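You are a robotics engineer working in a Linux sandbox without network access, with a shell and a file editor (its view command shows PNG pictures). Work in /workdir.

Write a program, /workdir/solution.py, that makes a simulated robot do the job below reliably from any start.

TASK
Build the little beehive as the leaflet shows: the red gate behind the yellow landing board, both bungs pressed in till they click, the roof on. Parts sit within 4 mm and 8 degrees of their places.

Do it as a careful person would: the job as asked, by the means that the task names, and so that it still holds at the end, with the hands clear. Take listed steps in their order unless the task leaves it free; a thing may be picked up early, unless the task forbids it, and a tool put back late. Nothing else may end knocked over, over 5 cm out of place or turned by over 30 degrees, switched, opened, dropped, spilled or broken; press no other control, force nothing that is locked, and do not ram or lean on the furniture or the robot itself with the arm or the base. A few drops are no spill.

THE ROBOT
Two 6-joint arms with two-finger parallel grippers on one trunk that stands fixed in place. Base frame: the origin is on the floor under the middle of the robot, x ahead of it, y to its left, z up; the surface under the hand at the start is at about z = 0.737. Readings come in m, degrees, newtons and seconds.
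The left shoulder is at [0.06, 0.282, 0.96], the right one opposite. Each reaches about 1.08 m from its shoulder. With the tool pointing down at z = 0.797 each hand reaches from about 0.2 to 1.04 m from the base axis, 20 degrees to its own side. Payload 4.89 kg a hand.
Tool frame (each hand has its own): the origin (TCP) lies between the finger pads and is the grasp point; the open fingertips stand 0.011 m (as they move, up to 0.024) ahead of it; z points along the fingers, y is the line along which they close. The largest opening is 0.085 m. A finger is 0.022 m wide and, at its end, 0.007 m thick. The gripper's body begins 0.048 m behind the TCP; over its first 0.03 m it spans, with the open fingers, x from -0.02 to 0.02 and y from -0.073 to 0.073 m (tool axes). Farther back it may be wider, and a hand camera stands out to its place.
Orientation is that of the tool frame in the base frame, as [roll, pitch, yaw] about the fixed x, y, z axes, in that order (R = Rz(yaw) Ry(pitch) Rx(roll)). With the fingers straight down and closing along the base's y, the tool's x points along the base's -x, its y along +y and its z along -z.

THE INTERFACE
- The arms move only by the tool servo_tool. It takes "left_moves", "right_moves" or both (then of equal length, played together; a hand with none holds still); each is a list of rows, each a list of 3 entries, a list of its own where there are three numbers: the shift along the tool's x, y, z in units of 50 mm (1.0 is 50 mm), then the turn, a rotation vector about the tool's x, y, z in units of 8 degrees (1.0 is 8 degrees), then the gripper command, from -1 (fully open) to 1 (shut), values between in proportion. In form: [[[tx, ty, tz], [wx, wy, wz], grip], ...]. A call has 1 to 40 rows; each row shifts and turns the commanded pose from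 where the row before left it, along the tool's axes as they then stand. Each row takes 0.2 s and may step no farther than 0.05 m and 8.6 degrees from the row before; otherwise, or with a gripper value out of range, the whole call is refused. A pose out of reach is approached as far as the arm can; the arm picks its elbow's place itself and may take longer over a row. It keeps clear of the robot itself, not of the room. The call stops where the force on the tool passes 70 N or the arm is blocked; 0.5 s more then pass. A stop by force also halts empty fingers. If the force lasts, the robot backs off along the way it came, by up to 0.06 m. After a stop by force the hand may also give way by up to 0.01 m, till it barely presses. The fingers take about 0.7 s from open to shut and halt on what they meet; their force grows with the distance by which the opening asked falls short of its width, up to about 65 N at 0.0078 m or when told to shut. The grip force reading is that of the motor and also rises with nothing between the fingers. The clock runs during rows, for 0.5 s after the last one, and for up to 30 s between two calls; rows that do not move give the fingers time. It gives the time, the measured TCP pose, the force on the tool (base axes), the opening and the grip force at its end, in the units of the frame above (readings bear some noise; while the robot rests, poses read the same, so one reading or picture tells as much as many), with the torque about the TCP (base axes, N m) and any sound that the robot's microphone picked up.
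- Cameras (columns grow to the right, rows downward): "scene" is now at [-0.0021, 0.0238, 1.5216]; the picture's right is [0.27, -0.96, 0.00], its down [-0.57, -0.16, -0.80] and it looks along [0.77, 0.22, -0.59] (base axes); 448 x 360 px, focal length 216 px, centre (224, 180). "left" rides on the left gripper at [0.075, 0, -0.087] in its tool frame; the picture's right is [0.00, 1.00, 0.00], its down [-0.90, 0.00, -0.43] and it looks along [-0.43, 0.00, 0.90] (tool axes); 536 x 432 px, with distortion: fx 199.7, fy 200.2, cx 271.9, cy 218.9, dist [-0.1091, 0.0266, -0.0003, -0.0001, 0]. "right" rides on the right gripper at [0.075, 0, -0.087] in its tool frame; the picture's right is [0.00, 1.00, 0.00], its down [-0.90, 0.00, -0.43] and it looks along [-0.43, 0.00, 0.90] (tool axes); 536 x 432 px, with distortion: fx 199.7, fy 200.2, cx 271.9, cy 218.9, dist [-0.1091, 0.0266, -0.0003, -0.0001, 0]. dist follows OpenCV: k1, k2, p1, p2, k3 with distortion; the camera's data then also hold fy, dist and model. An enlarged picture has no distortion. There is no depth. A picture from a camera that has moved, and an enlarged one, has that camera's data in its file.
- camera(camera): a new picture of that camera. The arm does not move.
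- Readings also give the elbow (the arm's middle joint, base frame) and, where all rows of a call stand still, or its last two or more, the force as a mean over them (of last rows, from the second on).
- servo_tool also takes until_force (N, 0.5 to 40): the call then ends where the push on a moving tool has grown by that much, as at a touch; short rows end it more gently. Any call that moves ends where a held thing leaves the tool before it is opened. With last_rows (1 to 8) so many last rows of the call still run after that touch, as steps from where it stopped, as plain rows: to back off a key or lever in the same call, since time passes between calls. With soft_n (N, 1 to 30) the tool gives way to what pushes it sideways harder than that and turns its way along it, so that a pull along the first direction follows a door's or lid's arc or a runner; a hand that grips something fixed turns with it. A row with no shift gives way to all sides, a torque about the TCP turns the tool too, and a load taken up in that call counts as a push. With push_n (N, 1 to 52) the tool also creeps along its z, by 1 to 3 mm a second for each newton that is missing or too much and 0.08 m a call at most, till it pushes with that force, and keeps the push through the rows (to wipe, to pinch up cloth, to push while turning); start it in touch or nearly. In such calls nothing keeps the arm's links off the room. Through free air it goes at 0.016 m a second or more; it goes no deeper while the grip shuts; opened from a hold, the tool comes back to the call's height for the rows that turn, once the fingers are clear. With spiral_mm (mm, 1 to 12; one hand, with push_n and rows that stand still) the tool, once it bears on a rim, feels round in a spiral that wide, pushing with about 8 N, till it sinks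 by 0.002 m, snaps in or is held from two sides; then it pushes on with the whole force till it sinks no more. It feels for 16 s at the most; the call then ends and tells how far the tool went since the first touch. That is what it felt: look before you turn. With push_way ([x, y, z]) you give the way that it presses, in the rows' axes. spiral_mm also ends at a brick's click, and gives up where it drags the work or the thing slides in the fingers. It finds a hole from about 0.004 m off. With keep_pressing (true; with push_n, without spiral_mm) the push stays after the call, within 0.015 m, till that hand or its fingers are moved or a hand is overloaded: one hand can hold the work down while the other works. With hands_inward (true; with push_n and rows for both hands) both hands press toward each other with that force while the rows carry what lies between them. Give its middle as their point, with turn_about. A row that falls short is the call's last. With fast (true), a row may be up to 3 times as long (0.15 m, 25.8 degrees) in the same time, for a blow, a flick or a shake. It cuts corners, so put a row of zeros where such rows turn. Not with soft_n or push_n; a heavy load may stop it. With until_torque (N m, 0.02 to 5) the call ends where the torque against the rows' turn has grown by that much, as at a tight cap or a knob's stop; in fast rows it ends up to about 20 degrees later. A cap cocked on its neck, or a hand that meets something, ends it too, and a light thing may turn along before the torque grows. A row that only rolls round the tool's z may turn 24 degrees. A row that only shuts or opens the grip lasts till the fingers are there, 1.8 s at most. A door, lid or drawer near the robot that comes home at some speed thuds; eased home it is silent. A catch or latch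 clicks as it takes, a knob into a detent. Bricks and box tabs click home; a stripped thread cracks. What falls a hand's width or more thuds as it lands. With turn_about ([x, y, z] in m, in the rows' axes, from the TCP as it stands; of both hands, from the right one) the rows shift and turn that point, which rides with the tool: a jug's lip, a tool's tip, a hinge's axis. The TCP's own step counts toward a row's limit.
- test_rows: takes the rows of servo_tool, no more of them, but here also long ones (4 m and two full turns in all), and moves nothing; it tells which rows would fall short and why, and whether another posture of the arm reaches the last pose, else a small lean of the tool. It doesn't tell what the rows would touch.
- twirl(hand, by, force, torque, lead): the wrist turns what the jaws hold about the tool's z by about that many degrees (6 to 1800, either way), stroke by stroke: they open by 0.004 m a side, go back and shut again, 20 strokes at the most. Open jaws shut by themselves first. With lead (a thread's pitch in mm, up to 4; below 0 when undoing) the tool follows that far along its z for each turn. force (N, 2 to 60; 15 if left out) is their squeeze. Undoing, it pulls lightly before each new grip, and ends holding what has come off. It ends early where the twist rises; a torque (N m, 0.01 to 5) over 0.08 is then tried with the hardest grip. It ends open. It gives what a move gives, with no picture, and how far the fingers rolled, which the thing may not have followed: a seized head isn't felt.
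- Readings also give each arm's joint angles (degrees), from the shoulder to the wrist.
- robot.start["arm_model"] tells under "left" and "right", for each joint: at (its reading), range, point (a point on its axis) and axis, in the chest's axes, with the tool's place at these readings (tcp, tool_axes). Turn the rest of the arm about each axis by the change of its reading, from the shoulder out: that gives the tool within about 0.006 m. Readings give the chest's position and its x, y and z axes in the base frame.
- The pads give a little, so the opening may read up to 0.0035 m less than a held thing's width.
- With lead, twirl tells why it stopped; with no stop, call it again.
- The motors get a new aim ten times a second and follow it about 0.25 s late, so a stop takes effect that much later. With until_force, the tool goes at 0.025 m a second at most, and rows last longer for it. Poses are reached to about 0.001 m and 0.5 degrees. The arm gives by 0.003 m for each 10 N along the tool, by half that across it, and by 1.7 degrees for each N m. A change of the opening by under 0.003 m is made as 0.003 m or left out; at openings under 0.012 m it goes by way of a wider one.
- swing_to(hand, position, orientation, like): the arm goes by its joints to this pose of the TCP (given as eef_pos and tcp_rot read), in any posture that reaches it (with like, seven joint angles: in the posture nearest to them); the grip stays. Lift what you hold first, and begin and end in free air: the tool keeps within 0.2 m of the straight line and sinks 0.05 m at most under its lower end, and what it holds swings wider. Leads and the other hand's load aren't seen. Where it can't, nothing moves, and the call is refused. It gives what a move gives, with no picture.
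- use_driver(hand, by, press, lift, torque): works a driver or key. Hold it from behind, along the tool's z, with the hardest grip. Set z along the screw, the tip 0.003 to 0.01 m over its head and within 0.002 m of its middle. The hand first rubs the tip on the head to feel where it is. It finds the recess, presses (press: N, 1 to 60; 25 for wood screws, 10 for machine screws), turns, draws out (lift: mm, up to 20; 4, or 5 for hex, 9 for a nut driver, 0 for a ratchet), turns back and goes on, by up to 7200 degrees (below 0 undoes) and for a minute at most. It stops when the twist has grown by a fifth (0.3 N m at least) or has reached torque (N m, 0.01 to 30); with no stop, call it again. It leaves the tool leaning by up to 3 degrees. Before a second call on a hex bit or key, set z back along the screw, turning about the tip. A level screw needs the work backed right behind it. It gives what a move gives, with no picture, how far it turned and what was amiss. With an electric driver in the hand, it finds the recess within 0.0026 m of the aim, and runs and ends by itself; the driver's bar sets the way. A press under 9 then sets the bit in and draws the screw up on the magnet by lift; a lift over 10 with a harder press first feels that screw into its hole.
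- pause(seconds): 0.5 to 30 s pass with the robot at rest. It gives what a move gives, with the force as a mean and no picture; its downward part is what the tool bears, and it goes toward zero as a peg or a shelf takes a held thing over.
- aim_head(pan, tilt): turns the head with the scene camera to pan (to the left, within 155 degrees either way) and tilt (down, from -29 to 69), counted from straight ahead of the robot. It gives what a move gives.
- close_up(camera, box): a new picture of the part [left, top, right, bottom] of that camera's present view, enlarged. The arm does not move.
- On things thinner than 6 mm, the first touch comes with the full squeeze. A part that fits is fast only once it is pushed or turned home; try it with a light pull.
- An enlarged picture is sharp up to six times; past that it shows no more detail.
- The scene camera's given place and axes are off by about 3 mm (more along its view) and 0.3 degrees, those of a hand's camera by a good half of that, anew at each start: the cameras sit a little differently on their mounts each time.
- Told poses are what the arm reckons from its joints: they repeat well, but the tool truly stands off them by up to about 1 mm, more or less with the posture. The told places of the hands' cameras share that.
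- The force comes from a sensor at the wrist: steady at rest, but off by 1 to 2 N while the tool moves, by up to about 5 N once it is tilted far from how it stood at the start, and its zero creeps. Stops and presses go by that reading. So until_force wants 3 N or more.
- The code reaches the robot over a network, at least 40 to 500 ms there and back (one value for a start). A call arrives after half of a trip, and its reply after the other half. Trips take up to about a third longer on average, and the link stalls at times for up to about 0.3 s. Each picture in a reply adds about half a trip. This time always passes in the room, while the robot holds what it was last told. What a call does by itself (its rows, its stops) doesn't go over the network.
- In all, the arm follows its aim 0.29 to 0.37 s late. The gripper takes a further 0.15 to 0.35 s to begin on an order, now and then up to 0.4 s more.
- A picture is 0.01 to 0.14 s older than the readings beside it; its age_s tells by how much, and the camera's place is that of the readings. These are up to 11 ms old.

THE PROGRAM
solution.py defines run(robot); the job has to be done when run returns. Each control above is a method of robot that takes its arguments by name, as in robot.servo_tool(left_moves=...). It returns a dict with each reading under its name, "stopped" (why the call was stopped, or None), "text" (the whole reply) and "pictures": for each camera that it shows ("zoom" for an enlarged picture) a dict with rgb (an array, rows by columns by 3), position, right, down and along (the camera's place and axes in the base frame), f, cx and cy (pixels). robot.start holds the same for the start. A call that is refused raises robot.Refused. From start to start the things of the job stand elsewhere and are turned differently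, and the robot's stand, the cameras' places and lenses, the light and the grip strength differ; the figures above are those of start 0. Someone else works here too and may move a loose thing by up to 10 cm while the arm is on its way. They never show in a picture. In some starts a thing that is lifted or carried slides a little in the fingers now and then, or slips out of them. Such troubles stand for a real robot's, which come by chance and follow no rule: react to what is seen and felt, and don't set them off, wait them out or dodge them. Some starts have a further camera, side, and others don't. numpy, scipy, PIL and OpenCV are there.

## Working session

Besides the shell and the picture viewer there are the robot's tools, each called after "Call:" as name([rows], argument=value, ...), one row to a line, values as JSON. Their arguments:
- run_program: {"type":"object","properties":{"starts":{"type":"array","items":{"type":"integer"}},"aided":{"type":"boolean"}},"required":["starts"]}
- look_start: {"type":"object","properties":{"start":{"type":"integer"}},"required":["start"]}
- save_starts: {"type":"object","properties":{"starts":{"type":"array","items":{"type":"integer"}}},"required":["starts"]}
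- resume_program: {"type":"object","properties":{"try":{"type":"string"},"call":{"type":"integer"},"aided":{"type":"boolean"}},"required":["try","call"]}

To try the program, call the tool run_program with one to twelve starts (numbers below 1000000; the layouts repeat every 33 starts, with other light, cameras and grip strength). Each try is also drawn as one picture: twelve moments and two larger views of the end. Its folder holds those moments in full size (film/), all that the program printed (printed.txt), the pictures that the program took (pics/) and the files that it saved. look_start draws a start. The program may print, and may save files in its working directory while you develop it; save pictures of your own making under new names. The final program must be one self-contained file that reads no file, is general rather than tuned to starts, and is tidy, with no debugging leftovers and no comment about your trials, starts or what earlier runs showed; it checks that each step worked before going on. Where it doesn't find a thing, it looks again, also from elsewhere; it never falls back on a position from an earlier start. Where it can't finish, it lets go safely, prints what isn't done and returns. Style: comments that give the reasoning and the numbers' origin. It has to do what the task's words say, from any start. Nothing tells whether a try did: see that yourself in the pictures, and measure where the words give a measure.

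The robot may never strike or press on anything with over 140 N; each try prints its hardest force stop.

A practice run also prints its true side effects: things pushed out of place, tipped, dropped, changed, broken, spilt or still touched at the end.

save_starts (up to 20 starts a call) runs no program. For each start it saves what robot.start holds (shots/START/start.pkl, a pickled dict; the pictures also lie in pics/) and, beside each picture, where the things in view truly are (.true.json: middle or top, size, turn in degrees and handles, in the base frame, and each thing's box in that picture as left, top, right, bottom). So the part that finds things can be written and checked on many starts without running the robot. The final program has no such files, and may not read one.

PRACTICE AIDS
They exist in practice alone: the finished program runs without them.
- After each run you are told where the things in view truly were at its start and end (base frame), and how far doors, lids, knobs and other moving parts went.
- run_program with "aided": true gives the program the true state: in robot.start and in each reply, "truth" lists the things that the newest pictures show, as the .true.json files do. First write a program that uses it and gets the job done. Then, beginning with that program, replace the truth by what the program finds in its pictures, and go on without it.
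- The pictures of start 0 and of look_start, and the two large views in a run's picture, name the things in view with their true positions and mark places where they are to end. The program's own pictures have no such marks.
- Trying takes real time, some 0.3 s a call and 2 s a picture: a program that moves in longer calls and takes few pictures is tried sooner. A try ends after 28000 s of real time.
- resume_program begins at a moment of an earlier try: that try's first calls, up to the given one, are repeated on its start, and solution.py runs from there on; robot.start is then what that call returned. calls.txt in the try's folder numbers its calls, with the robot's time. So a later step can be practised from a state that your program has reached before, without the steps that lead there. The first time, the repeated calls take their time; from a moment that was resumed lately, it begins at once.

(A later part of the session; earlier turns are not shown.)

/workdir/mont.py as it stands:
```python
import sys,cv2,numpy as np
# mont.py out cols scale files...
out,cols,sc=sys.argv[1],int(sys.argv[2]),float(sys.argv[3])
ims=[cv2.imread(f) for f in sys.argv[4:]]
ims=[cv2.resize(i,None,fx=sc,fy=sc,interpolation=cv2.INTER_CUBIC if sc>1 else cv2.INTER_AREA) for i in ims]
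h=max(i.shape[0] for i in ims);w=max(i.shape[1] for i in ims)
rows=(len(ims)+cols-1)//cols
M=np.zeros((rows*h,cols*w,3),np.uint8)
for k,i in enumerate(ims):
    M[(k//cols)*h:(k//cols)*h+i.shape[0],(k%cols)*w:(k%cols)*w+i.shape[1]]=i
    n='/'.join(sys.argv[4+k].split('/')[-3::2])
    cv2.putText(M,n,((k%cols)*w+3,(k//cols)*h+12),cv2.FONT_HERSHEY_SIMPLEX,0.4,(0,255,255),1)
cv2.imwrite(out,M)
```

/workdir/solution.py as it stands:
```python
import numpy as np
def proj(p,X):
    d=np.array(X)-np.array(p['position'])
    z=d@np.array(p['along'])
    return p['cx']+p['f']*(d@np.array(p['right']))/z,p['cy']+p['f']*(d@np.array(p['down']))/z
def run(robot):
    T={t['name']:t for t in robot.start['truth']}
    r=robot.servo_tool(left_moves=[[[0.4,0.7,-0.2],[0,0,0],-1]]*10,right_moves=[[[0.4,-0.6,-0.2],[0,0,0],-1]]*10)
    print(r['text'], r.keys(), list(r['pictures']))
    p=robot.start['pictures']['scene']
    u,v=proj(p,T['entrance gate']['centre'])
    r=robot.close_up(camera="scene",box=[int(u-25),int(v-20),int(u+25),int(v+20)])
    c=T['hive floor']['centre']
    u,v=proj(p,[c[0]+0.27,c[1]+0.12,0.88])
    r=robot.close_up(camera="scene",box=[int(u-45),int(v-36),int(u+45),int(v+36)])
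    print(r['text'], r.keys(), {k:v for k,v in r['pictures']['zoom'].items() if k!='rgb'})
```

Call:
run_program(starts=[2,3,7,14,19,6], aided=true)

```text
start 2: the program ran to its end; ended at 3 s after 3 calls; force stops 0; side effects: none; picture: runs/003_start2/film.png
truly, at the start (base frame, m): hive floor middle [0.807, 0.178, 0.808], turned -166.0 degrees; end wall middle [0.684, -0.037, 0.803], turned -81.0 degrees; end wall middle [0.706, -0.172, 0.803], turned -81.0 degrees; plain long wall middle [0.65, -0.112, 0.803], turned -81.0 degrees; numbered long wall middle [0.602, -0.12, 0.803], turned -81.0 degrees; entrance gate middle [0.579, 0.181, 0.741], turned 107.0 degrees; wax frame middle [0.86, -0.003, 0.814], turned -77.0 degrees; wax frame middle [0.867, -0.036, 0.814], turned -77.0 degrees; wax frame middle [0.875, -0.069, 0.814], turned -77.0 degrees; wax frame middle [0.883, -0.103, 0.814], turned -77.0 degrees; wax frame middle [0.89, -0.136, 0.814], turned -77.0 degrees; queen excluder middle [0.898, -0.167, 0.808], turned -77.0 degrees; syrup feeder middle [0.907, -0.206, 0.814], turned -77.0 degrees; crown board middle [0.574, 0.54, 0.749], turned -78.0 degrees; hive roof middle [0.797, 0.515, 0.779], turned -87.0 degrees; cork bung middle [0.532, 0.274, 0.747], turned 144.0 degrees
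truly, at the end (base frame, m): hive floor middle [0.807, 0.178, 0.808], turned -166.0 degrees; end wall middle [0.684, -0.037, 0.803], turned -81.0 degrees; end wall middle [0.706, -0.172, 0.803], turned -81.0 degrees; plain long wall middle [0.65, -0.112, 0.803], turned -81.0 degrees; numbered long wall middle [0.602, -0.12, 0.803], turned -81.0 degrees; entrance gate middle [0.579, 0.181, 0.741], turned 107.0 degrees; wax frame middle [0.86, -0.003, 0.814], turned -77.0 degrees; wax frame middle [0.867, -0.036, 0.814], turned -77.0 degrees; wax frame middle [0.875, -0.069, 0.814], turned -77.0 degrees; wax frame middle [0.883, -0.103, 0.814], turned -77.0 degrees; wax frame middle [0.89, -0.136, 0.814], turned -77.0 degrees; queen excluder middle [0.898, -0.167, 0.808], turned -77.0 degrees; syrup feeder middle [0.907, -0.206, 0.814], turned -77.0 degrees; crown board middle [0.574, 0.54, 0.749], turned -78.0 degrees; hive roof middle [0.797, 0.515, 0.779], turned -87.0 degrees; cork bung middle [0.532, 0.274, 0.747], turned 144.0 degrees
t: 2.7
left_eef_pos: [0.3387, 0.6355, 1.104]
left_tcp_rot: [-179.8, 0.2, -180.0]
left_force: [0.2, -0.2, -0.3]
left_wrist_torque: [0.04, 0.04, -0.01]
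left_grip_width: 0.0853
left_gripper_force: 0.1
left_joint angles: [-60.2, -23.0, 0.0, 113.8, 90.7, 89.7, -60.3]
left_elbow: [-0.0161, 0.2721, 1.3509]
right_eef_pos: [0.3997, -0.5486, 1.1965]
right_tcp_rot: [179.9, 0.1, 179.9]
right_force: [0.4, 0.3, -0.7]
right_wrist_torque: [-0.03, 0.04, -0.04]
right_grip_width: 0.0853
right_gripper_force: 0.0
right_joint angles: [-42.5, -20.2, 0.0, 98.5, 78.3, 89.8, -42.5]
right_elbow: [-0.044, -0.316, 1.3591]
left joints allow a turn about the tool's z of: [110.0, -230.0]
right joints allow a turn about the tool's z of: [210.0, -130.0]
chest position: [0.0001, -0.0002, 0.96]
chest axes: [[1.0, 0.0, -0.0001], [0.0, 1.0, 0.0], [0.0001, 0.0, 1.0]]
head pan, tilt: [16.6, 44.9] dict_keys(['stopped', 'text', 't', 'left_eef_pos', 'left_tcp_rot', 'left_force', 'left_wrist_torque', 'left_grip_width', 'left_gripper_force', 'left_joint angles', 'left_elbow', 'right_eef_pos', 'right_tcp_rot', 'right_force', 'right_wrist_torque', 'right_grip_width', 'right_gripper_force', 'right_joint angles', 'right_elbow', "left joints allow a turn about the tool's z of", "right joints allow a turn about the tool's z of", 'chest position', 'chest axes', 'head pan, tilt', 'truth', 'pictures']) []
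4.98 times; it has an f, cx and cy of its own dict_keys(['stopped', 'text', '4.98 times; it has an f, cx and cy of its own', 'truth', 'pictures']) {'position': array([-0.008 ,  0.0233,  1.5092]), 'right': array([ 0.286 , -0.9582,  0.    ]), 'down': array([-0.6759, -0.2017, -0.7089]), 'along': array([ 0.6793,  0.2027, -0.7053]), 'f': 907.3, 'cx': 194.1, 'cy': 433.9, 'age_s': 0.042}

start 3: the program ran to its end; ended at 4 s after 3 calls; force stops 0; side effects: none; picture: runs/003_start3/film.png
truly, at the start (base frame, m): hive floor middle [0.782, 0.125, 0.801], turned -94.0 degrees; end wall middle [0.633, -0.114, 0.796], turned -102.0 degrees; end wall middle [0.605, -0.247, 0.796], turned -102.0 degrees; plain long wall middle [0.575, -0.172, 0.796], turned -102.0 degrees; numbered long wall middle [0.527, -0.162, 0.796], turned -102.0 degrees; entrance gate middle [0.571, 0.104, 0.737], turned -127.0 degrees; wax frame middle [0.782, -0.102, 0.807], turned -66.0 degrees; wax frame middle [0.796, -0.133, 0.807], turned -66.0 degrees; wax frame middle [0.809, -0.164, 0.807], turned -66.0 degrees; wax frame middle [0.823, -0.196, 0.807], turned -66.0 degrees; wax frame middle [0.837, -0.227, 0.807], turned -66.0 degrees; queen excluder middle [0.849, -0.256, 0.801], turned -66.0 degrees; syrup feeder middle [0.865, -0.293, 0.807], turned -66.0 degrees; crown board middle [0.662, 0.457, 0.742], turned -96.0 degrees; hive roof middle [0.861, 0.423, 0.772], turned -97.0 degrees; cork bung middle [0.67, 0.267, 0.74], turned -96.0 degrees
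truly, at the end (base frame, m): hive floor middle [0.782, 0.125, 0.801], turned -94.0 degrees; end wall middle [0.633, -0.114, 0.796], turned -102.0 degrees; end wall middle [0.605, -0.247, 0.796], turned -102.0 degrees; plain long wall middle [0.575, -0.172, 0.796], turned -102.0 degrees; numbered long wall middle [0.527, -0.162, 0.796], turned -102.0 degrees; entrance gate middle [0.571, 0.104, 0.737], turned -127.0 degrees; wax frame middle [0.782, -0.102, 0.807], turned -66.0 degrees; wax frame middle [0.796, -0.133, 0.807], turned -66.0 degrees; wax frame middle [0.809, -0.164, 0.807], turned -66.0 degrees; wax frame middle [0.823, -0.196, 0.807], turned -66.0 degrees; wax frame middle [0.837, -0.227, 0.807], turned -66.0 degrees; queen excluder middle [0.849, -0.256, 0.801], turned -66.0 degrees; syrup feeder middle [0.865, -0.293, 0.807], turned -66.0 degrees; crown board middle [0.662, 0.457, 0.742], turned -96.0 degrees; hive roof middle [0.861, 0.423, 0.772], turned -97.0 degrees; cork bung middle [0.67, 0.267, 0.74], turned -96.0 degrees
t: 2.8
left_eef_pos: [0.3074, 0.5873, 1.144]
left_tcp_rot: [-179.9, 0.2, -180.0]
left_force: [0.4, 0.6, 0.2]
left_wrist_torque: [-0.07, 0.06, 0.0]
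left_grip_width: 0.0851
left_gripper_force: 0.1
left_joint angles: [-61.0, -31.3, 0.0, 112.0, 80.7, 89.7, -60.9]
left_elbow: [-0.041, 0.2238, 1.323]
right_eef_pos: [0.3026, -0.5471, 1.1389]
right_tcp_rot: [179.8, 0.2, 180.0]
right_force: [0.6, 0.4, 0.1]
right_wrist_torque: [-0.05, 0.11, 0.01]
right_grip_width: 0.0851
right_gripper_force: 0.0
right_joint angles: [-57.3, -35.4, 0.0, 114.5, 79.0, 89.8, -57.3]
right_elbow: [-0.0672, -0.2089, 1.306]
left joints allow a turn about the tool's z of: [110.0, -230.0]
right joints allow a turn about the tool's z of: [230.0, -110.0]
chest position: [0.0, 0.0002, 0.9598]
chest axes: [[1.0, 0.0, -0.0001], [0.0, 1.0, -0.0001], [0.0001, 0.0001, 1.0]]
head pan, tilt: [7.9, 47.1] dict_keys(['stopped', 'text', 't', 'left_eef_pos', 'left_tcp_rot', 'left_force', 'left_wrist_torque', 'left_grip_width', 'left_gripper_force', 'left_joint angles', 'left_elbow', 'right_eef_pos', 'right_tcp_rot', 'right_force', 'right_wrist_torque', 'right_grip_width', 'right_gripper_force', 'right_joint angles', 'right_elbow', "left joints allow a turn about the tool's z of", "right joints allow a turn about the tool's z of", 'chest position', 'chest axes', 'head pan, tilt', 'truth', 'pictures']) []
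4.98 times; it has an f, cx and cy of its own dict_keys(['stopped', 'text', '4.98 times; it has an f, cx and cy of its own', 'truth', 'pictures']) {'position': array([-0.0071,  0.0109,  1.506 ]), 'right': array([ 0.1367, -0.9906,  0.    ]), 'down': array([-0.7258, -0.1002, -0.6806]), 'along': array([ 0.6742,  0.0931, -0.7327]), 'f': 835.7, 'cx': 288.7, 'cy': 438.8, 'age_s': 0.05}

start 7: the program ran to its end; ended at 4 s after 3 calls; force stops 0; side effects: none; picture: runs/003_start7/film.png
truly, at the start (base frame, m): hive floor middle [0.758, 0.138, 0.806], turned -102.0 degrees; end wall middle [0.632, -0.103, 0.8], turned -108.0 degrees; end wall middle [0.59, -0.232, 0.8], turned -108.0 degrees; plain long wall middle [0.568, -0.153, 0.8], turned -108.0 degrees; numbered long wall middle [0.522, -0.138, 0.8], turned -108.0 degrees; entrance gate middle [0.587, 0.19, 0.739], turned -23.0 degrees; wax frame middle [0.753, -0.075, 0.812], turned -74.0 degrees; wax frame middle [0.762, -0.108, 0.812], turned -74.0 degrees; wax frame middle [0.771, -0.14, 0.812], turned -74.0 degrees; wax frame middle [0.781, -0.173, 0.812], turned -74.0 degrees; wax frame middle [0.79, -0.206, 0.812], turned -74.0 degrees; queen excluder middle [0.799, -0.236, 0.806], turned -74.0 degrees; syrup feeder middle [0.81, -0.275, 0.812], turned -74.0 degrees; crown board middle [0.583, 0.453, 0.747], turned -95.0 degrees; hive roof middle [0.779, 0.456, 0.776], turned -91.0 degrees; cork bung middle [0.5, 0.192, 0.745], turned 12.0 degrees
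truly, at the end (base frame, m): hive floor middle [0.758, 0.138, 0.806], turned -102.0 degrees; end wall middle [0.632, -0.103, 0.8], turned -108.0 degrees; end wall middle [0.59, -0.232, 0.8], turned -108.0 degrees; plain long wall middle [0.568, -0.153, 0.8], turned -108.0 degrees; numbered long wall middle [0.522, -0.138, 0.8], turned -108.0 degrees; entrance gate middle [0.587, 0.19, 0.739], turned -23.0 degrees; wax frame middle [0.753, -0.075, 0.812], turned -74.0 degrees; wax frame middle [0.762, -0.108, 0.812], turned -74.0 degrees; wax frame middle [0.771, -0.14, 0.812], turned -74.0 degrees; wax frame middle [0.781, -0.173, 0.812], turned -74.0 degrees; wax frame middle [0.79, -0.206, 0.812], turned -74.0 degrees; queen excluder middle [0.799, -0.236, 0.806], turned -74.0 degrees; syrup feeder middle [0.81, -0.275, 0.812], turned -74.0 degrees; crown board middle [0.583, 0.453, 0.747], turned -95.0 degrees; hive roof middle [0.779, 0.456, 0.776], turned -91.0 degrees; cork bung middle [0.5, 0.192, 0.745], turned 12.0 degrees
t: 2.8
left_eef_pos: [0.3092, 0.5832, 1.1602]
left_tcp_rot: [-179.8, 0.2, 180.0]
left_force: [-0.4, 0.7, 0.4]
left_wrist_torque: [-0.08, -0.05, 0.01]
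left_grip_width: 0.0852
left_gripper_force: 0.1
left_joint angles: [-60.2, -30.9, 0.0, 109.5, 78.5, 89.7, -60.2]
left_elbow: [-0.042, 0.227, 1.3249]
right_eef_pos: [0.3241, -0.4965, 1.1347]
right_tcp_rot: [179.8, 0.2, 180.0]
right_force: [0.1, 0.1, -0.4]
right_wrist_torque: [-0.02, 0.04, -0.01]
right_grip_width: 0.0852
right_gripper_force: 0.2
right_joint angles: [-45.6, -35.4, 0.0, 115.1, 79.7, 89.7, -45.6]
right_elbow: [-0.107, -0.239, 1.306]
left joints allow a turn about the tool's z of: [110.0, -230.0]
right joints allow a turn about the tool's z of: [220.0, -130.0]
chest position: [0.0002, -0.0, 0.9601]
chest axes: [[1.0, 0.0, 0.0], [0.0, 1.0, 0.0001], [0.0, -0.0001, 1.0]]
head pan, tilt: [12.9, 48.8] dict_keys(['stopped', 'text', 't', 'left_eef_pos', 'left_tcp_rot', 'left_force', 'left_wrist_torque', 'left_grip_width', 'left_gripper_force', 'left_joint angles', 'left_elbow', 'right_eef_pos', 'right_tcp_rot', 'right_force', 'right_wrist_torque', 'right_grip_width', 'right_gripper_force', 'right_joint angles', 'right_elbow', "left joints allow a turn about the tool's z of", "right joints allow a turn about the tool's z of", 'chest position', 'chest axes', 'head pan, tilt', 'truth', 'pictures']) []
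4.98 times; it has an f, cx and cy of its own dict_keys(['stopped', 'text', '4.98 times; it has an f, cx and cy of its own', 'truth', 'pictures']) {'position': array([-0.0099,  0.0174,  1.5037]), 'right': array([ 0.2233, -0.9748,  0.    ]), 'down': array([-0.7337, -0.168 , -0.6584]), 'along': array([ 0.6418,  0.147 , -0.7527]), 'f': 873.1, 'cx': 229.0, 'cy': 473.7, 'age_s': 0.036}

start 14: the program ran to its end; ended at 4 s after 3 calls; force stops 0; side effects: none; picture: runs/003_start14/film.png
truly, at the start (base frame, m): hive floor middle [0.884, 0.149, 0.81], turned -67.0 degrees; end wall middle [0.755, -0.07, 0.805], turned -85.0 degrees; end wall middle [0.768, -0.205, 0.805], turned -85.0 degrees; plain long wall middle [0.717, -0.142, 0.805], turned -85.0 degrees; numbered long wall middle [0.668, -0.147, 0.805], turned -85.0 degrees; entrance gate middle [0.718, 0.112, 0.743], turned -82.0 degrees; wax frame middle [0.88, -0.062, 0.816], turned -64.0 degrees; wax frame middle [0.895, -0.092, 0.816], turned -64.0 degrees; wax frame middle [0.91, -0.123, 0.816], turned -64.0 degrees; wax frame middle [0.925, -0.154, 0.816], turned -64.0 degrees; wax frame middle [0.939, -0.184, 0.816], turned -64.0 degrees; queen excluder middle [0.953, -0.213, 0.81], turned -64.0 degrees; syrup feeder middle [0.97, -0.249, 0.816], turned -64.0 degrees; crown board middle [0.698, 0.474, 0.751], turned -74.0 degrees; hive roof middle [0.907, 0.487, 0.781], turned -83.0 degrees; cork bung middle [0.633, 0.213, 0.749], turned -102.0 degrees
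truly, at the end (base frame, m): hive floor middle [0.884, 0.149, 0.81], turned -67.0 degrees; end wall middle [0.755, -0.07, 0.805], turned -85.0 degrees; end wall middle [0.768, -0.205, 0.805], turned -85.0 degrees; plain long wall middle [0.717, -0.142, 0.805], turned -85.0 degrees; numbered long wall middle [0.668, -0.147, 0.805], turned -85.0 degrees; entrance gate middle [0.718, 0.112, 0.743], turned -82.0 degrees; wax frame middle [0.88, -0.062, 0.816], turned -64.0 degrees; wax frame middle [0.895, -0.092, 0.816], turned -64.0 degrees; wax frame middle [0.91, -0.123, 0.816], turned -64.0 degrees; wax frame middle [0.925, -0.154, 0.816], turned -64.0 degrees; wax frame middle [0.939, -0.184, 0.816], turned -64.0 degrees; queen excluder middle [0.953, -0.213, 0.81], turned -64.0 degrees; syrup feeder middle [0.97, -0.249, 0.816], turned -64.0 degrees; crown board middle [0.698, 0.474, 0.751], turned -74.0 degrees; hive roof middle [0.907, 0.487, 0.781], turned -83.0 degrees; cork bung middle [0.633, 0.213, 0.749], turned -102.0 degrees
t: 2.8
left_eef_pos: [0.4107, 0.6467, 1.1207]
left_tcp_rot: [-179.9, 0.1, 180.0]
left_force: [0.0, -0.7, 0.2]
left_wrist_torque: [0.1, 0.0, -0.01]
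left_grip_width: 0.0852
left_gripper_force: 0.1
left_joint angles: [-51.7, -13.1, 0.0, 104.7, 91.6, 89.8, -51.7]
left_elbow: [0.0059, 0.3398, 1.374]
right_eef_pos: [0.327, -0.5908, 1.1752]
right_tcp_rot: [179.7, 0.2, 180.0]
right_force: [0.9, -0.8, -0.1]
right_wrist_torque: [0.11, 0.15, -0.01]
right_grip_width: 0.0852
right_gripper_force: 0.1
right_joint angles: [-57.9, -27.5, 0.0, 105.7, 78.0, 89.7, -57.9]
right_elbow: [-0.039, -0.25, 1.337]
left joints allow a turn about the tool's z of: [120.0, -220.0]
right joints allow a turn about the tool's z of: [230.0, -110.0]
chest position: [0.0, -0.0001, 0.96]
chest axes: [[1.0, 0.0, 0.0], [0.0, 1.0, 0.0], [0.0, 0.0, 1.0]]
head pan, tilt: [14.8, 38.2] dict_keys(['stopped', 'text', 't', 'left_eef_pos', 'left_tcp_rot', 'left_force', 'left_wrist_torque', 'left_grip_width', 'left_gripper_force', 'left_joint angles', 'left_elbow', 'right_eef_pos', 'right_tcp_rot', 'right_force', 'right_wrist_torque', 'right_grip_width', 'right_gripper_force', 'right_joint angles', 'right_elbow', "left joints allow a turn about the tool's z of", "right joints allow a turn about the tool's z of", 'chest position', 'chest axes', 'head pan, tilt', 'truth', 'pictures']) []
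4.98 times; it has an f, cx and cy of its own dict_keys(['stopped', 'text', '4.98 times; it has an f, cx and cy of its own', 'truth', 'pictures']) {'position': array([-0.0027,  0.022 ,  1.519 ]), 'right': array([ 0.2547, -0.967 ,  0.    ]), 'down': array([-0.5974, -0.1574, -0.7864]), 'along': array([ 0.7604,  0.2003, -0.6178]), 'f': 900.6, 'cx': 189.2, 'cy': 339.3, 'age_s': 0.048}

start 19: the program ran to its end; ended at 3 s after 3 calls; force stops 0; side effects: none; picture: runs/003_start19/film.png
truly, at the start (base frame, m): hive floor middle [0.753, 0.283, 0.804], turned -79.0 degrees; end wall middle [0.687, 0.006, 0.798], turned -85.0 degrees; end wall middle [0.7, -0.129, 0.798], turned -85.0 degrees; plain long wall middle [0.649, -0.066, 0.798], turned -85.0 degrees; numbered long wall middle [0.6, -0.07, 0.798], turned -85.0 degrees; entrance gate middle [0.557, 0.196, 0.758], turned 36.0 degrees; wax frame middle [0.792, 0.078, 0.81], turned -50.0 degrees; wax frame middle [0.813, 0.052, 0.81], turned -50.0 degrees; wax frame middle [0.835, 0.026, 0.81], turned -50.0 degrees; wax frame middle [0.857, 0.0, 0.81], turned -50.0 degrees; wax frame middle [0.879, -0.026, 0.81], turned -50.0 degrees; queen excluder middle [0.899, -0.051, 0.804], turned -50.0 degrees; syrup feeder middle [0.925, -0.082, 0.81], turned -50.0 degrees; crown board middle [0.575, 0.557, 0.745], turned -79.0 degrees; hive roof middle [0.777, 0.619, 0.774], turned -84.0 degrees; cork bung middle [0.578, 0.368, 0.743], turned 25.0 degrees
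truly, at the end (base frame, m): hive floor middle [0.753, 0.283, 0.804], turned -79.0 degrees; end wall middle [0.687, 0.006, 0.798], turned -85.0 degrees; end wall middle [0.7, -0.129, 0.798], turned -85.0 degrees; plain long wall middle [0.649, -0.066, 0.798], turned -85.0 degrees; numbered long wall middle [0.6, -0.07, 0.798], turned -85.0 degrees; entrance gate middle [0.557, 0.196, 0.758], turned 36.0 degrees; wax frame middle [0.792, 0.078, 0.81], turned -50.0 degrees; wax frame middle [0.813, 0.052, 0.81], turned -50.0 degrees; wax frame middle [0.835, 0.026, 0.81], turned -50.0 degrees; wax frame middle [0.857, 0.0, 0.81], turned -50.0 degrees; wax frame middle [0.879, -0.026, 0.81], turned -50.0 degrees; queen excluder middle [0.899, -0.051, 0.804], turned -50.0 degrees; syrup feeder middle [0.925, -0.082, 0.81], turned -50.0 degrees; crown board middle [0.575, 0.557, 0.745], turned -79.0 degrees; hive roof middle [0.777, 0.619, 0.774], turned -84.0 degrees; cork bung middle [0.578, 0.368, 0.743], turned 25.0 degrees
t: 2.7
left_eef_pos: [0.3375, 0.7694, 1.1386]
left_tcp_rot: [-179.8, 0.1, -180.0]
left_force: [1.0, 0.2, 0.9]
left_wrist_torque: [-0.01, 0.13, -0.01]
left_grip_width: 0.0852
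left_gripper_force: 0.1
left_joint angles: [-69.1, -8.9, 0.0, 98.8, 89.7, 89.8, -69.2]
left_elbow: [0.043, 0.3559, 1.38]
right_eef_pos: [0.3416, -0.4422, 1.2035]
right_tcp_rot: [179.8, 0.2, -180.0]
right_force: [0.0, -0.2, 0.3]
right_wrist_torque: [0.02, 0.02, -0.01]
right_grip_width: 0.0852
right_gripper_force: 0.1
right_joint angles: [-33.1, -31.8, 0.0, 103.3, 71.6, 89.7, -33.1]
right_elbow: [-0.124, -0.2921, 1.3211]
left joints allow a turn about the tool's z of: [100.0, -240.0]
right joints allow a turn about the tool's z of: [200.0, -140.0]
chest position: [-0.0, -0.0001, 0.9601]
chest axes: [[1.0, 0.0, 0.0], [0.0, 1.0, 0.0001], [0.0, -0.0001, 1.0]]
head pan, tilt: [18.2, 45.0] dict_keys(['stopped', 'text', 't', 'left_eef_pos', 'left_tcp_rot', 'left_force', 'left_wrist_torque', 'left_grip_width', 'left_gripper_force', 'left_joint angles', 'left_elbow', 'right_eef_pos', 'right_tcp_rot', 'right_force', 'right_wrist_torque', 'right_grip_width', 'right_gripper_force', 'right_joint angles', 'right_elbow', "left joints allow a turn about the tool's z of", "right joints allow a turn about the tool's z of", 'chest position', 'chest axes', 'head pan, tilt', 'truth', 'pictures']) []
4.98 times; it has an f, cx and cy of its own dict_keys(['stopped', 'text', '4.98 times; it has an f, cx and cy of its own', 'truth', 'pictures']) {'position': array([-0.0088,  0.0255,  1.5089]), 'right': array([ 0.3127, -0.9499,  0.    ]), 'down': array([-0.6722, -0.2213, -0.7065]), 'along': array([ 0.6711,  0.2209, -0.7077]), 'f': 966.1, 'cx': 253.9, 'cy': 443.8, 'age_s': 0.039}

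start 6: the program ran to its end; ended at 3 s after 3 calls; force stops 0; side effects: none; picture: runs/003_start6/film.png
truly, at the start (base frame, m): hive floor middle [0.745, 0.186, 0.815], turned -89.0 degrees; end wall middle [0.775, -0.076, 0.809], turned -123.0 degrees; end wall middle [0.702, -0.191, 0.809], turned -123.0 degrees; plain long wall middle [0.701, -0.109, 0.809], turned -123.0 degrees; numbered long wall middle [0.659, -0.083, 0.809], turned -123.0 degrees; entrance gate middle [0.573, 0.094, 0.796], turned -76.0 degrees; wax frame middle [0.908, -0.015, 0.821], turned -90.0 degrees; wax frame middle [0.908, -0.049, 0.821], turned -90.0 degrees; wax frame middle [0.908, -0.083, 0.821], turned -90.0 degrees; wax frame middle [0.907, -0.117, 0.821], turned -90.0 degrees; wax frame middle [0.907, -0.151, 0.821], turned -90.0 degrees; queen excluder middle [0.907, -0.183, 0.815], turned -90.0 degrees; syrup feeder middle [0.907, -0.223, 0.821], turned -90.0 degrees; crown board middle [0.627, 0.508, 0.756], turned -85.0 degrees; hive roof middle [0.834, 0.515, 0.785], turned -91.0 degrees; cork bung middle [0.616, 0.259, 0.754], turned 87.0 degrees
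truly, at the end (base frame, m): hive floor middle [0.745, 0.186, 0.815], turned -89.0 degrees; end wall middle [0.775, -0.076, 0.809], turned -123.0 degrees; end wall middle [0.702, -0.191, 0.809], turned -123.0 degrees; plain long wall middle [0.701, -0.109, 0.809], turned -123.0 degrees; numbered long wall middle [0.659, -0.083, 0.809], turned -123.0 degrees; entrance gate middle [0.573, 0.094, 0.796], turned -76.0 degrees; wax frame middle [0.908, -0.015, 0.821], turned -90.0 degrees; wax frame middle [0.908, -0.049, 0.821], turned -90.0 degrees; wax frame middle [0.908, -0.083, 0.821], turned -90.0 degrees; wax frame middle [0.907, -0.117, 0.821], turned -90.0 degrees; wax frame middle [0.907, -0.151, 0.821], turned -90.0 degrees; queen excluder middle [0.907, -0.183, 0.815], turned -90.0 degrees; syrup feeder middle [0.907, -0.223, 0.821], turned -90.0 degrees; crown board middle [0.627, 0.508, 0.756], turned -85.0 degrees; hive roof middle [0.834, 0.515, 0.785], turned -91.0 degrees; cork bung middle [0.616, 0.259, 0.754], turned 87.0 degrees
t: 2.8
left_eef_pos: [0.4194, 0.7116, 1.207]
left_tcp_rot: [-179.9, 0.0, -180.0]
left_force: [-0.2, -0.4, -0.1]
left_wrist_torque: [0.06, -0.03, 0.0]
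left_grip_width: 0.0851
left_gripper_force: 0.1
left_joint angles: [-55.9, -5.8, 0.0, 86.1, 80.2, 89.9, -55.9]
left_elbow: [0.042, 0.3812, 1.3829]
right_eef_pos: [0.3132, -0.5229, 1.2087]
right_tcp_rot: [179.9, 0.1, -179.9]
right_force: [0.0, 0.3, 0.2]
right_wrist_torque: [-0.04, 0.0, 0.02]
right_grip_width: 0.0851
right_gripper_force: 0.0
right_joint angles: [-51.6, -32.8, 0.0, 102.9, 70.0, 89.9, -51.7]
right_elbow: [-0.0781, -0.2351, 1.317]
left joints allow a turn about the tool's z of: [120.0, -230.0]
right joints allow a turn about the tool's z of: [220.0, -120.0]
chest position: [-0.0001, 0.0, 0.9602]
chest axes: [[1.0, 0.0001, 0.0], [-0.0001, 1.0, 0.0], [0.0, 0.0, 1.0]]
head pan, tilt: [15.0, 44.3] dict_keys(['stopped', 'text', 't', 'left_eef_pos', 'left_tcp_rot', 'left_force', 'left_wrist_torque', 'left_grip_width', 'left_gripper_force', 'left_joint angles', 'left_elbow', 'right_eef_pos', 'right_tcp_rot', 'right_force', 'right_wrist_torque', 'right_grip_width', 'right_gripper_force', 'right_joint angles', 'right_elbow', "left joints allow a turn about the tool's z of", "right joints allow a turn about the tool's z of", 'chest position', 'chest axes', 'head pan, tilt', 'truth', 'pictures']) []
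4.98 times; it has an f, cx and cy of its own dict_keys(['stopped', 'text', '4.98 times; it has an f, cx and cy of its own', 'truth', 'pictures']) {'position': array([-0.0069,  0.0213,  1.5101]), 'right': array([ 0.2592, -0.9658,  0.    ]), 'down': array([-0.6741, -0.1809, -0.7162]), 'along': array([ 0.6917,  0.1856, -0.6979]), 'f': 1057.9, 'cx': 234.0, 'cy': 438.8, 'age_s': 0.027}
```

```bash
cd /workdir; python3 mont.py tmp/a.png 3 1.1 runs/003_start*/pics/*2_zoom.png 2>/dev/null; ls runs/003_start6/pics; python3 mont.py tmp/b.png 1 2.6 runs/003_start6/pics/*3_zoom.png
```

```text
000_left.json
000_left.png
000_right.json
000_right.png
000_scene.json
000_scene.png
002_zoom.json
002_zoom.png
003_zoom.json
003_zoom.png
```

View /workdir/tmp/a.png

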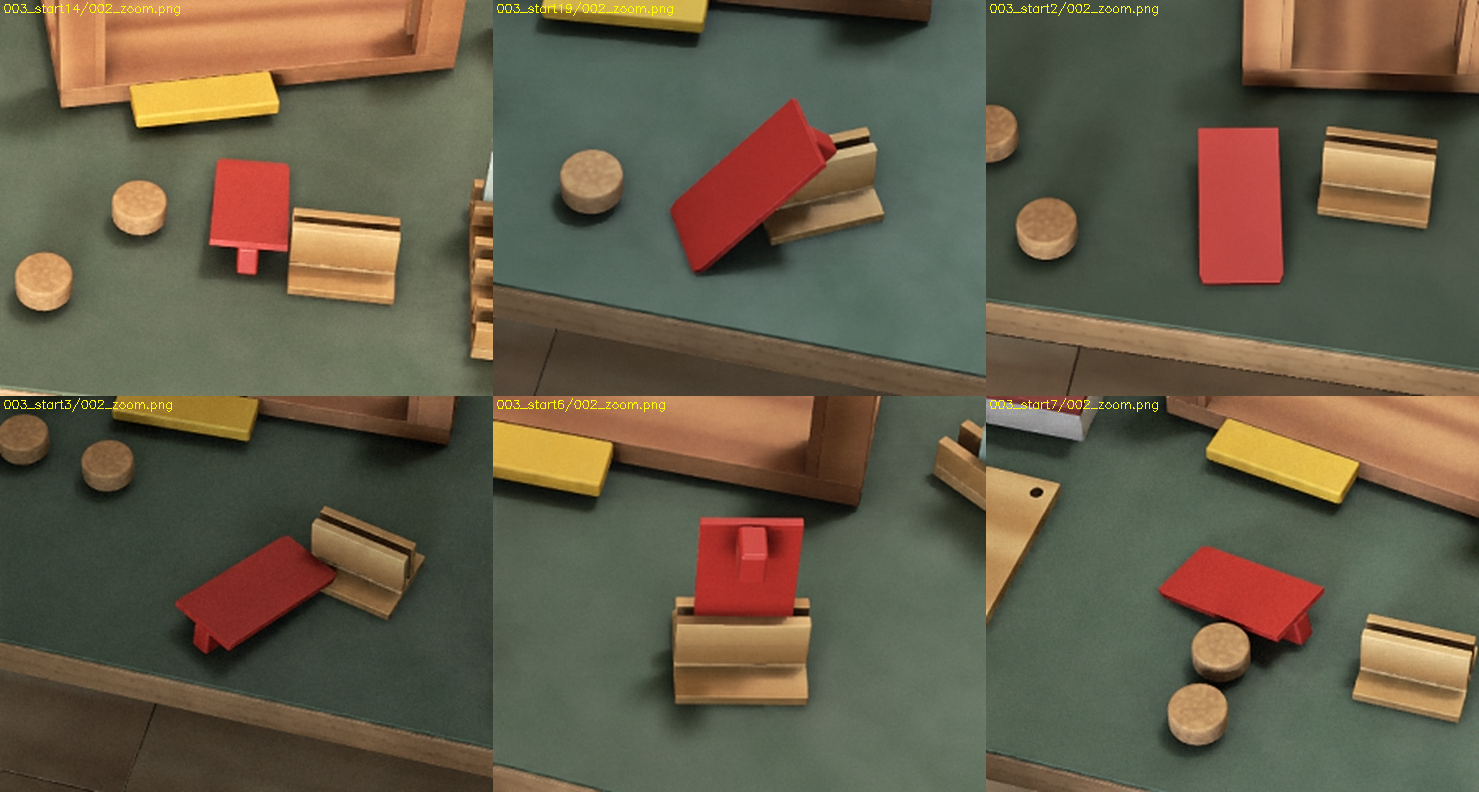

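View /workdir/tmp/b.png

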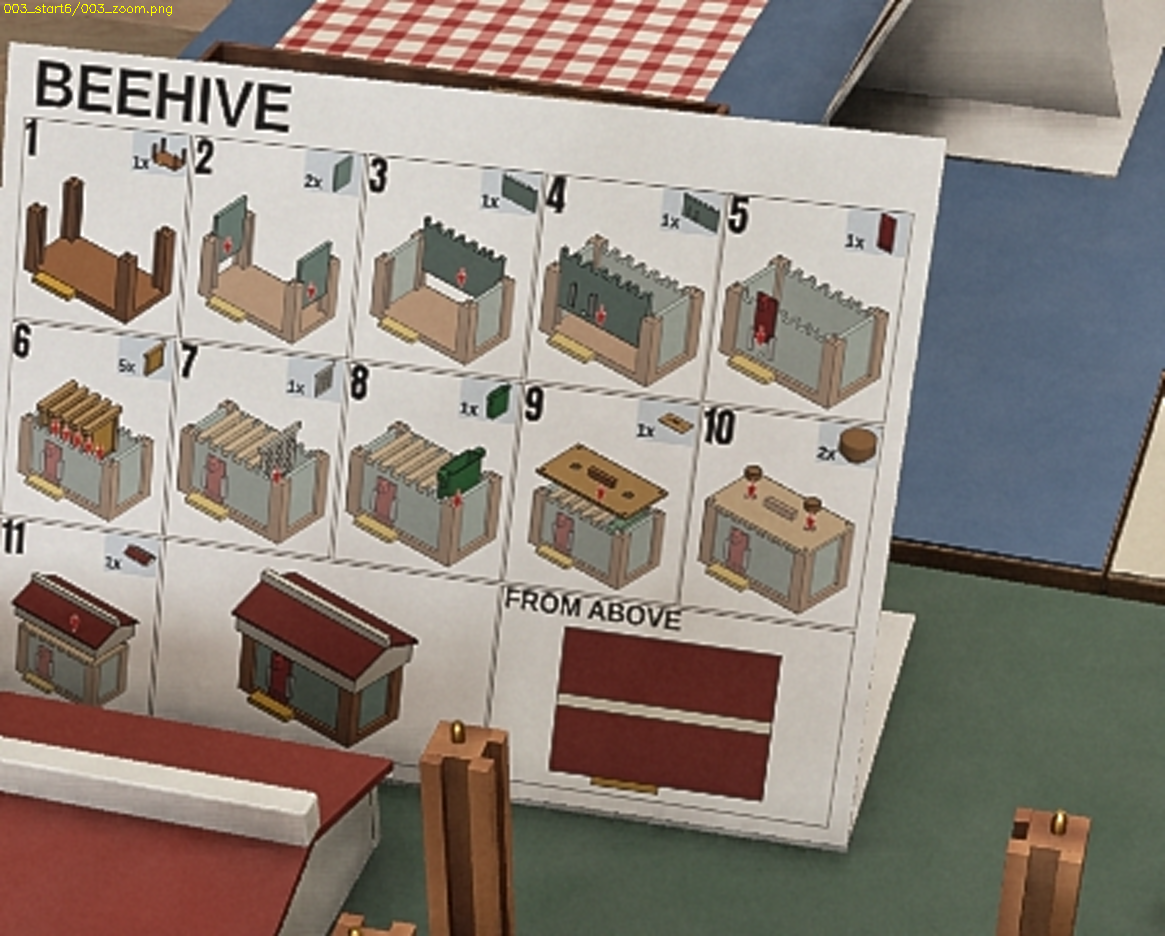

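```bash
cd /workdir; mkdir -p dev; cat > dev/mini.py <<'EOF'
import numpy as np, pickle
from scipy.spatial.transform import Rotation as Rot
LOG=open('log.txt','w')
def log(*a):
    print(*a,file=LOG); LOG.flush()
np.set_printoptions(precision=4,suppress=True,linewidth=160)
def rx(a): return Rot.from_euler('x',a,degrees=True).as_matrix()
def ry(a): return Rot.from_euler('y',a,degrees=True).as_matrix()
def rz(a): return Rot.from_euler('z',a,degrees=True).as_matrix()
DOWN=np.diag([-1.,1,-1])
class A:
    def __init__(s,robot,h):
        s.r=robot;s.h=h;s.g=-1;s.up(robot.start)
    def up(s,r):
        s.p=np.array(r[s.h+'_eef_pos']);s.R=Rot.from_euler('xyz',r[s.h+'_tcp_rot'],degrees=True).as_matrix();s.last=r
    def go(s,p,R=None,w=None,step=0.04,still=0,**kw):
        if R is None:R=s.R
        if w is not None:s.g=float(np.clip(1-2*w/0.085,-1,1))
        p=np.array(p,float)
        rv=Rot.from_matrix(s.R.T@R).as_rotvec()
        n=int(max(1,np.ceil(np.linalg.norm(p-s.p)/step),np.ceil(np.degrees(np.linalg.norm(rv))/8)))
        rows=[]
        for i in range(n):
            Ri=s.R@Rot.from_rotvec(rv*i/n).as_matrix()
            rows.append([(Ri.T@(p-s.p)/n/0.05).tolist(),(np.degrees(rv)/n/8).tolist(),s.g])
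        rows+=[[[0,0,0],[0,0,0],s.g]]*still
        for k in range(0,len(rows),40):
            r=s.r.servo_tool(**{s.h+'_moves':rows[k:k+40]},**kw)
            if r['stopped']:break
        s.up(r)
        log(s.h,'t',r['t'],'to',p,'err mm',(s.p-p)*1000,'deg',np.degrees(Rot.from_matrix(R.T@s.R).as_rotvec()).round(2),'F',r[s.h+'_force'],'T',r[s.h+'_wrist_torque'],'w',r[s.h+'_grip_width'],r[s.h+'_gripper_force'],r['stopped'],[l for l in r['text'].split('\n') if not l.startswith(('t:','left_','right_','chest','head','left j','right j'))])
        return r
    def view(s,target,az,el,dist):
        # az: direction the camera looks along (deg); el: 90 = straight down
        R=rz(az)@ry(-(90-el-15))@DOWN
        d=rz(az)@np.array([np.cos(np.radians(el)),0,-np.sin(np.radians(el))])
        c=np.array(target)-d*dist
        return c-R@np.array([0.075,0,-0.087]),R
    def zoom(s,target,z):
        d=s.R.T@(np.array(target)-s.p)-np.array([0.075,0,-0.087])
        x=d[1];y=d@np.array([-0.902,0,-0.431]);w=d@np.array([-0.431,0,0.902])
        x/=w;y/=w;r2=x*x+y*y;k=1-0.1091*r2+0.0266*r2*r2
        u=271.9+199.7*x*k;v=218.9+200.2*y*k
        a=268/z;b=216/z
        u=np.clip(u,a,536-a);v=np.clip(v,b,432-b)
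        r=s.r.close_up(camera=s.h,box=[int(u-a),int(v-b),int(u+a),int(v+b)])
        p=r['pictures']['zoom'];p['tool']=(s.p.copy(),s.R.copy());p['cam']=s.h
        log('zoom',[int(u-a),int(v-b),int(u+a),int(v+b)],{k:v for k,v in p.items() if k not in('rgb','tool')},p['rgb'].shape,'in tool',s.R.T@(p['position']-s.p),s.R.T@p['along'],s.R.T@p['right'])
        return p
EOF
cat dev/mini.py > solution.py; cat >> solution.py <<'EOF'
def run(robot):
    T={}
    for t in robot.start['truth']: T.setdefault(t['name'],[]).append(t)
    log(robot.start['truth'])
    L=A(robot,'left');Rr=A(robot,'right')
    log(repr(robot.start['left_eef_pos']),repr(robot.start['left_tcp_rot']))
    P=[]
    def shot(a,name,c,az,el,d,z):
        p,R=a.view(c,az,el,d)
        a.go([a.p[0],a.p[1],max(a.p[2],1.0)])
        a.go([p[0],p[1],max(p[2],1.0)],R)
        a.go(p,R,still=2)
        q=a.zoom(c,z);q['name']=name;P.append(q)
    Rr.go([0.4,-0.5,1.15])
    c=np.array(T['hive floor'][0]['centre'])
    shot(L,'hive',c,0,88,0.3,1.7)
    q=L.zoom(c+[-0.05,0.115,0.06],6);q['name']='hive';P.append(q)
    shot(L,'hive',c,0,50,0.28,1.7)
    shot(L,'hive',c,-80,55,0.28,1.9)
    shot(L,'hive',c+[-0.05,0.115,0.06],0,90,0.2,6)
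    c=np.array(T['crown board'][0]['centre'])
    shot(L,'crown',c,0,88,0.28,2)
    shot(L,'crown',c,-30,45,0.28,2)
    c=np.array(T['hive roof'][0]['centre'])
    shot(L,'roof',c,0,85,0.3,1.8)
    shot(L,'roof',c,-70,40,0.33,2.2)
    shot(L,'roof',c,10,35,0.3,1.8)
    c=np.array(T['cork bung'][0]['centre'])
    shot(L,'bung',c,0,88,0.2,6)
    shot(L,'bung',c,0,22,0.2,6)
    c=np.array(T['entrance gate'][0]['centre'])
    shot(L,'gate',c,0,88,0.24,6)
    shot(L,'gate',c,0,25,0.22,3.5)
    shot(L,'gate',c,-86,35,0.22,3.5)
    L.go([L.p[0],L.p[1],1.05]);L.go([0.4,0.5,1.15],DOWN)
    c=np.array(T['plain long wall'][0]['centre'])
    shot(Rr,'walls',c,-7,88,0.28,2)
    shot(Rr,'walls',c,-7,30,0.3,2.2)
    shot(Rr,'walls',c,83,45,0.3,2.4)
    shot(Rr,'walls',c,150,65,0.28,2)
    c=np.array(T['numbered long wall'][0]['centre'])
    shot(Rr,'walls',c+[0,0.045,0],-7,80,0.24,6)
    shot(Rr,'walls',c+[0,0.05,0.0],-7,15,0.22,3.5)
    shot(Rr,'walls',c+[0,-0.05,0.04],-7,10,0.22,4.5)
    c=np.array(T['wax frame'][3]['centre'])
    shot(Rr,'frames',c,5,70,0.28,1.8)
    shot(Rr,'frames',c,5,45,0.3,1.9)
    shot(Rr,'frames',c,60,45,0.32,2.2)
    c=np.array(T['syrup feeder'][0]['centre'])
    shot(Rr,'frames',c,5,75,0.24,2.5)
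    pickle.dump((P,robot.start['truth']),open('survey.pkl','wb'))
EOF
```

```text
(no output)
```

Call:
run_program(starts=[16], aided=true)

```text
start 16: the program ran to its end; ended at 151 s after 104 calls; force stops 1, the hardest at 111 N; side effects: none; picture: runs/004_start16/film.png
truly, at the start (base frame, m): hive floor middle [0.71, 0.097, 0.804], turned -89.0 degrees; end wall middle [0.634, -0.132, 0.798], turned -97.0 degrees; end wall middle [0.618, -0.268, 0.798], turned -97.0 degrees; plain long wall middle [0.581, -0.195, 0.798], turned -97.0 degrees; numbered long wall middle [0.532, -0.189, 0.798], turned -97.0 degrees; entrance gate middle [0.559, 0.061, 0.786], turned -86.0 degrees; wax frame middle [0.888, 0.044, 0.81], turned -85.0 degrees; wax frame middle [0.891, 0.01, 0.81], turned -85.0 degrees; wax frame middle [0.894, -0.023, 0.81], turned -85.0 degrees; wax frame middle [0.897, -0.057, 0.81], turned -85.0 degrees; wax frame middle [0.9, -0.091, 0.81], turned -85.0 degrees; queen excluder middle [0.902, -0.123, 0.804], turned -85.0 degrees; syrup feeder middle [0.906, -0.163, 0.81], turned -85.0 degrees; crown board middle [0.6, 0.442, 0.745], turned -89.0 degrees; hive roof middle [0.789, 0.466, 0.774], turned -87.0 degrees; cork bung middle [0.624, 0.274, 0.743], turned -68.0 degrees
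truly, at the end (base frame, m): hive floor middle [0.71, 0.097, 0.804], turned -89.0 degrees; end wall middle [0.634, -0.132, 0.798], turned -97.0 degrees; end wall middle [0.618, -0.268, 0.798], turned -97.0 degrees; plain long wall middle [0.581, -0.195, 0.798], turned -97.0 degrees; numbered long wall middle [0.532, -0.189, 0.798], turned -97.0 degrees; entrance gate middle [0.559, 0.061, 0.786], turned -86.0 degrees; wax frame middle [0.888, 0.044, 0.81], turned -85.0 degrees; wax frame middle [0.891, 0.01, 0.81], turned -85.0 degrees; wax frame middle [0.894, -0.023, 0.81], turned -85.0 degrees; wax frame middle [0.897, -0.057, 0.81], turned -85.0 degrees; wax frame middle [0.9, -0.091, 0.81], turned -85.0 degrees; queen excluder middle [0.902, -0.123, 0.804], turned -85.0 degrees; syrup feeder middle [0.906, -0.163, 0.81], turned -85.0 degrees; crown board middle [0.6, 0.442, 0.745], turned -89.0 degrees; hive roof middle [0.789, 0.466, 0.774], turned -87.0 degrees; cork bung middle [0.624, 0.274, 0.743], turned -68.0 degrees
```

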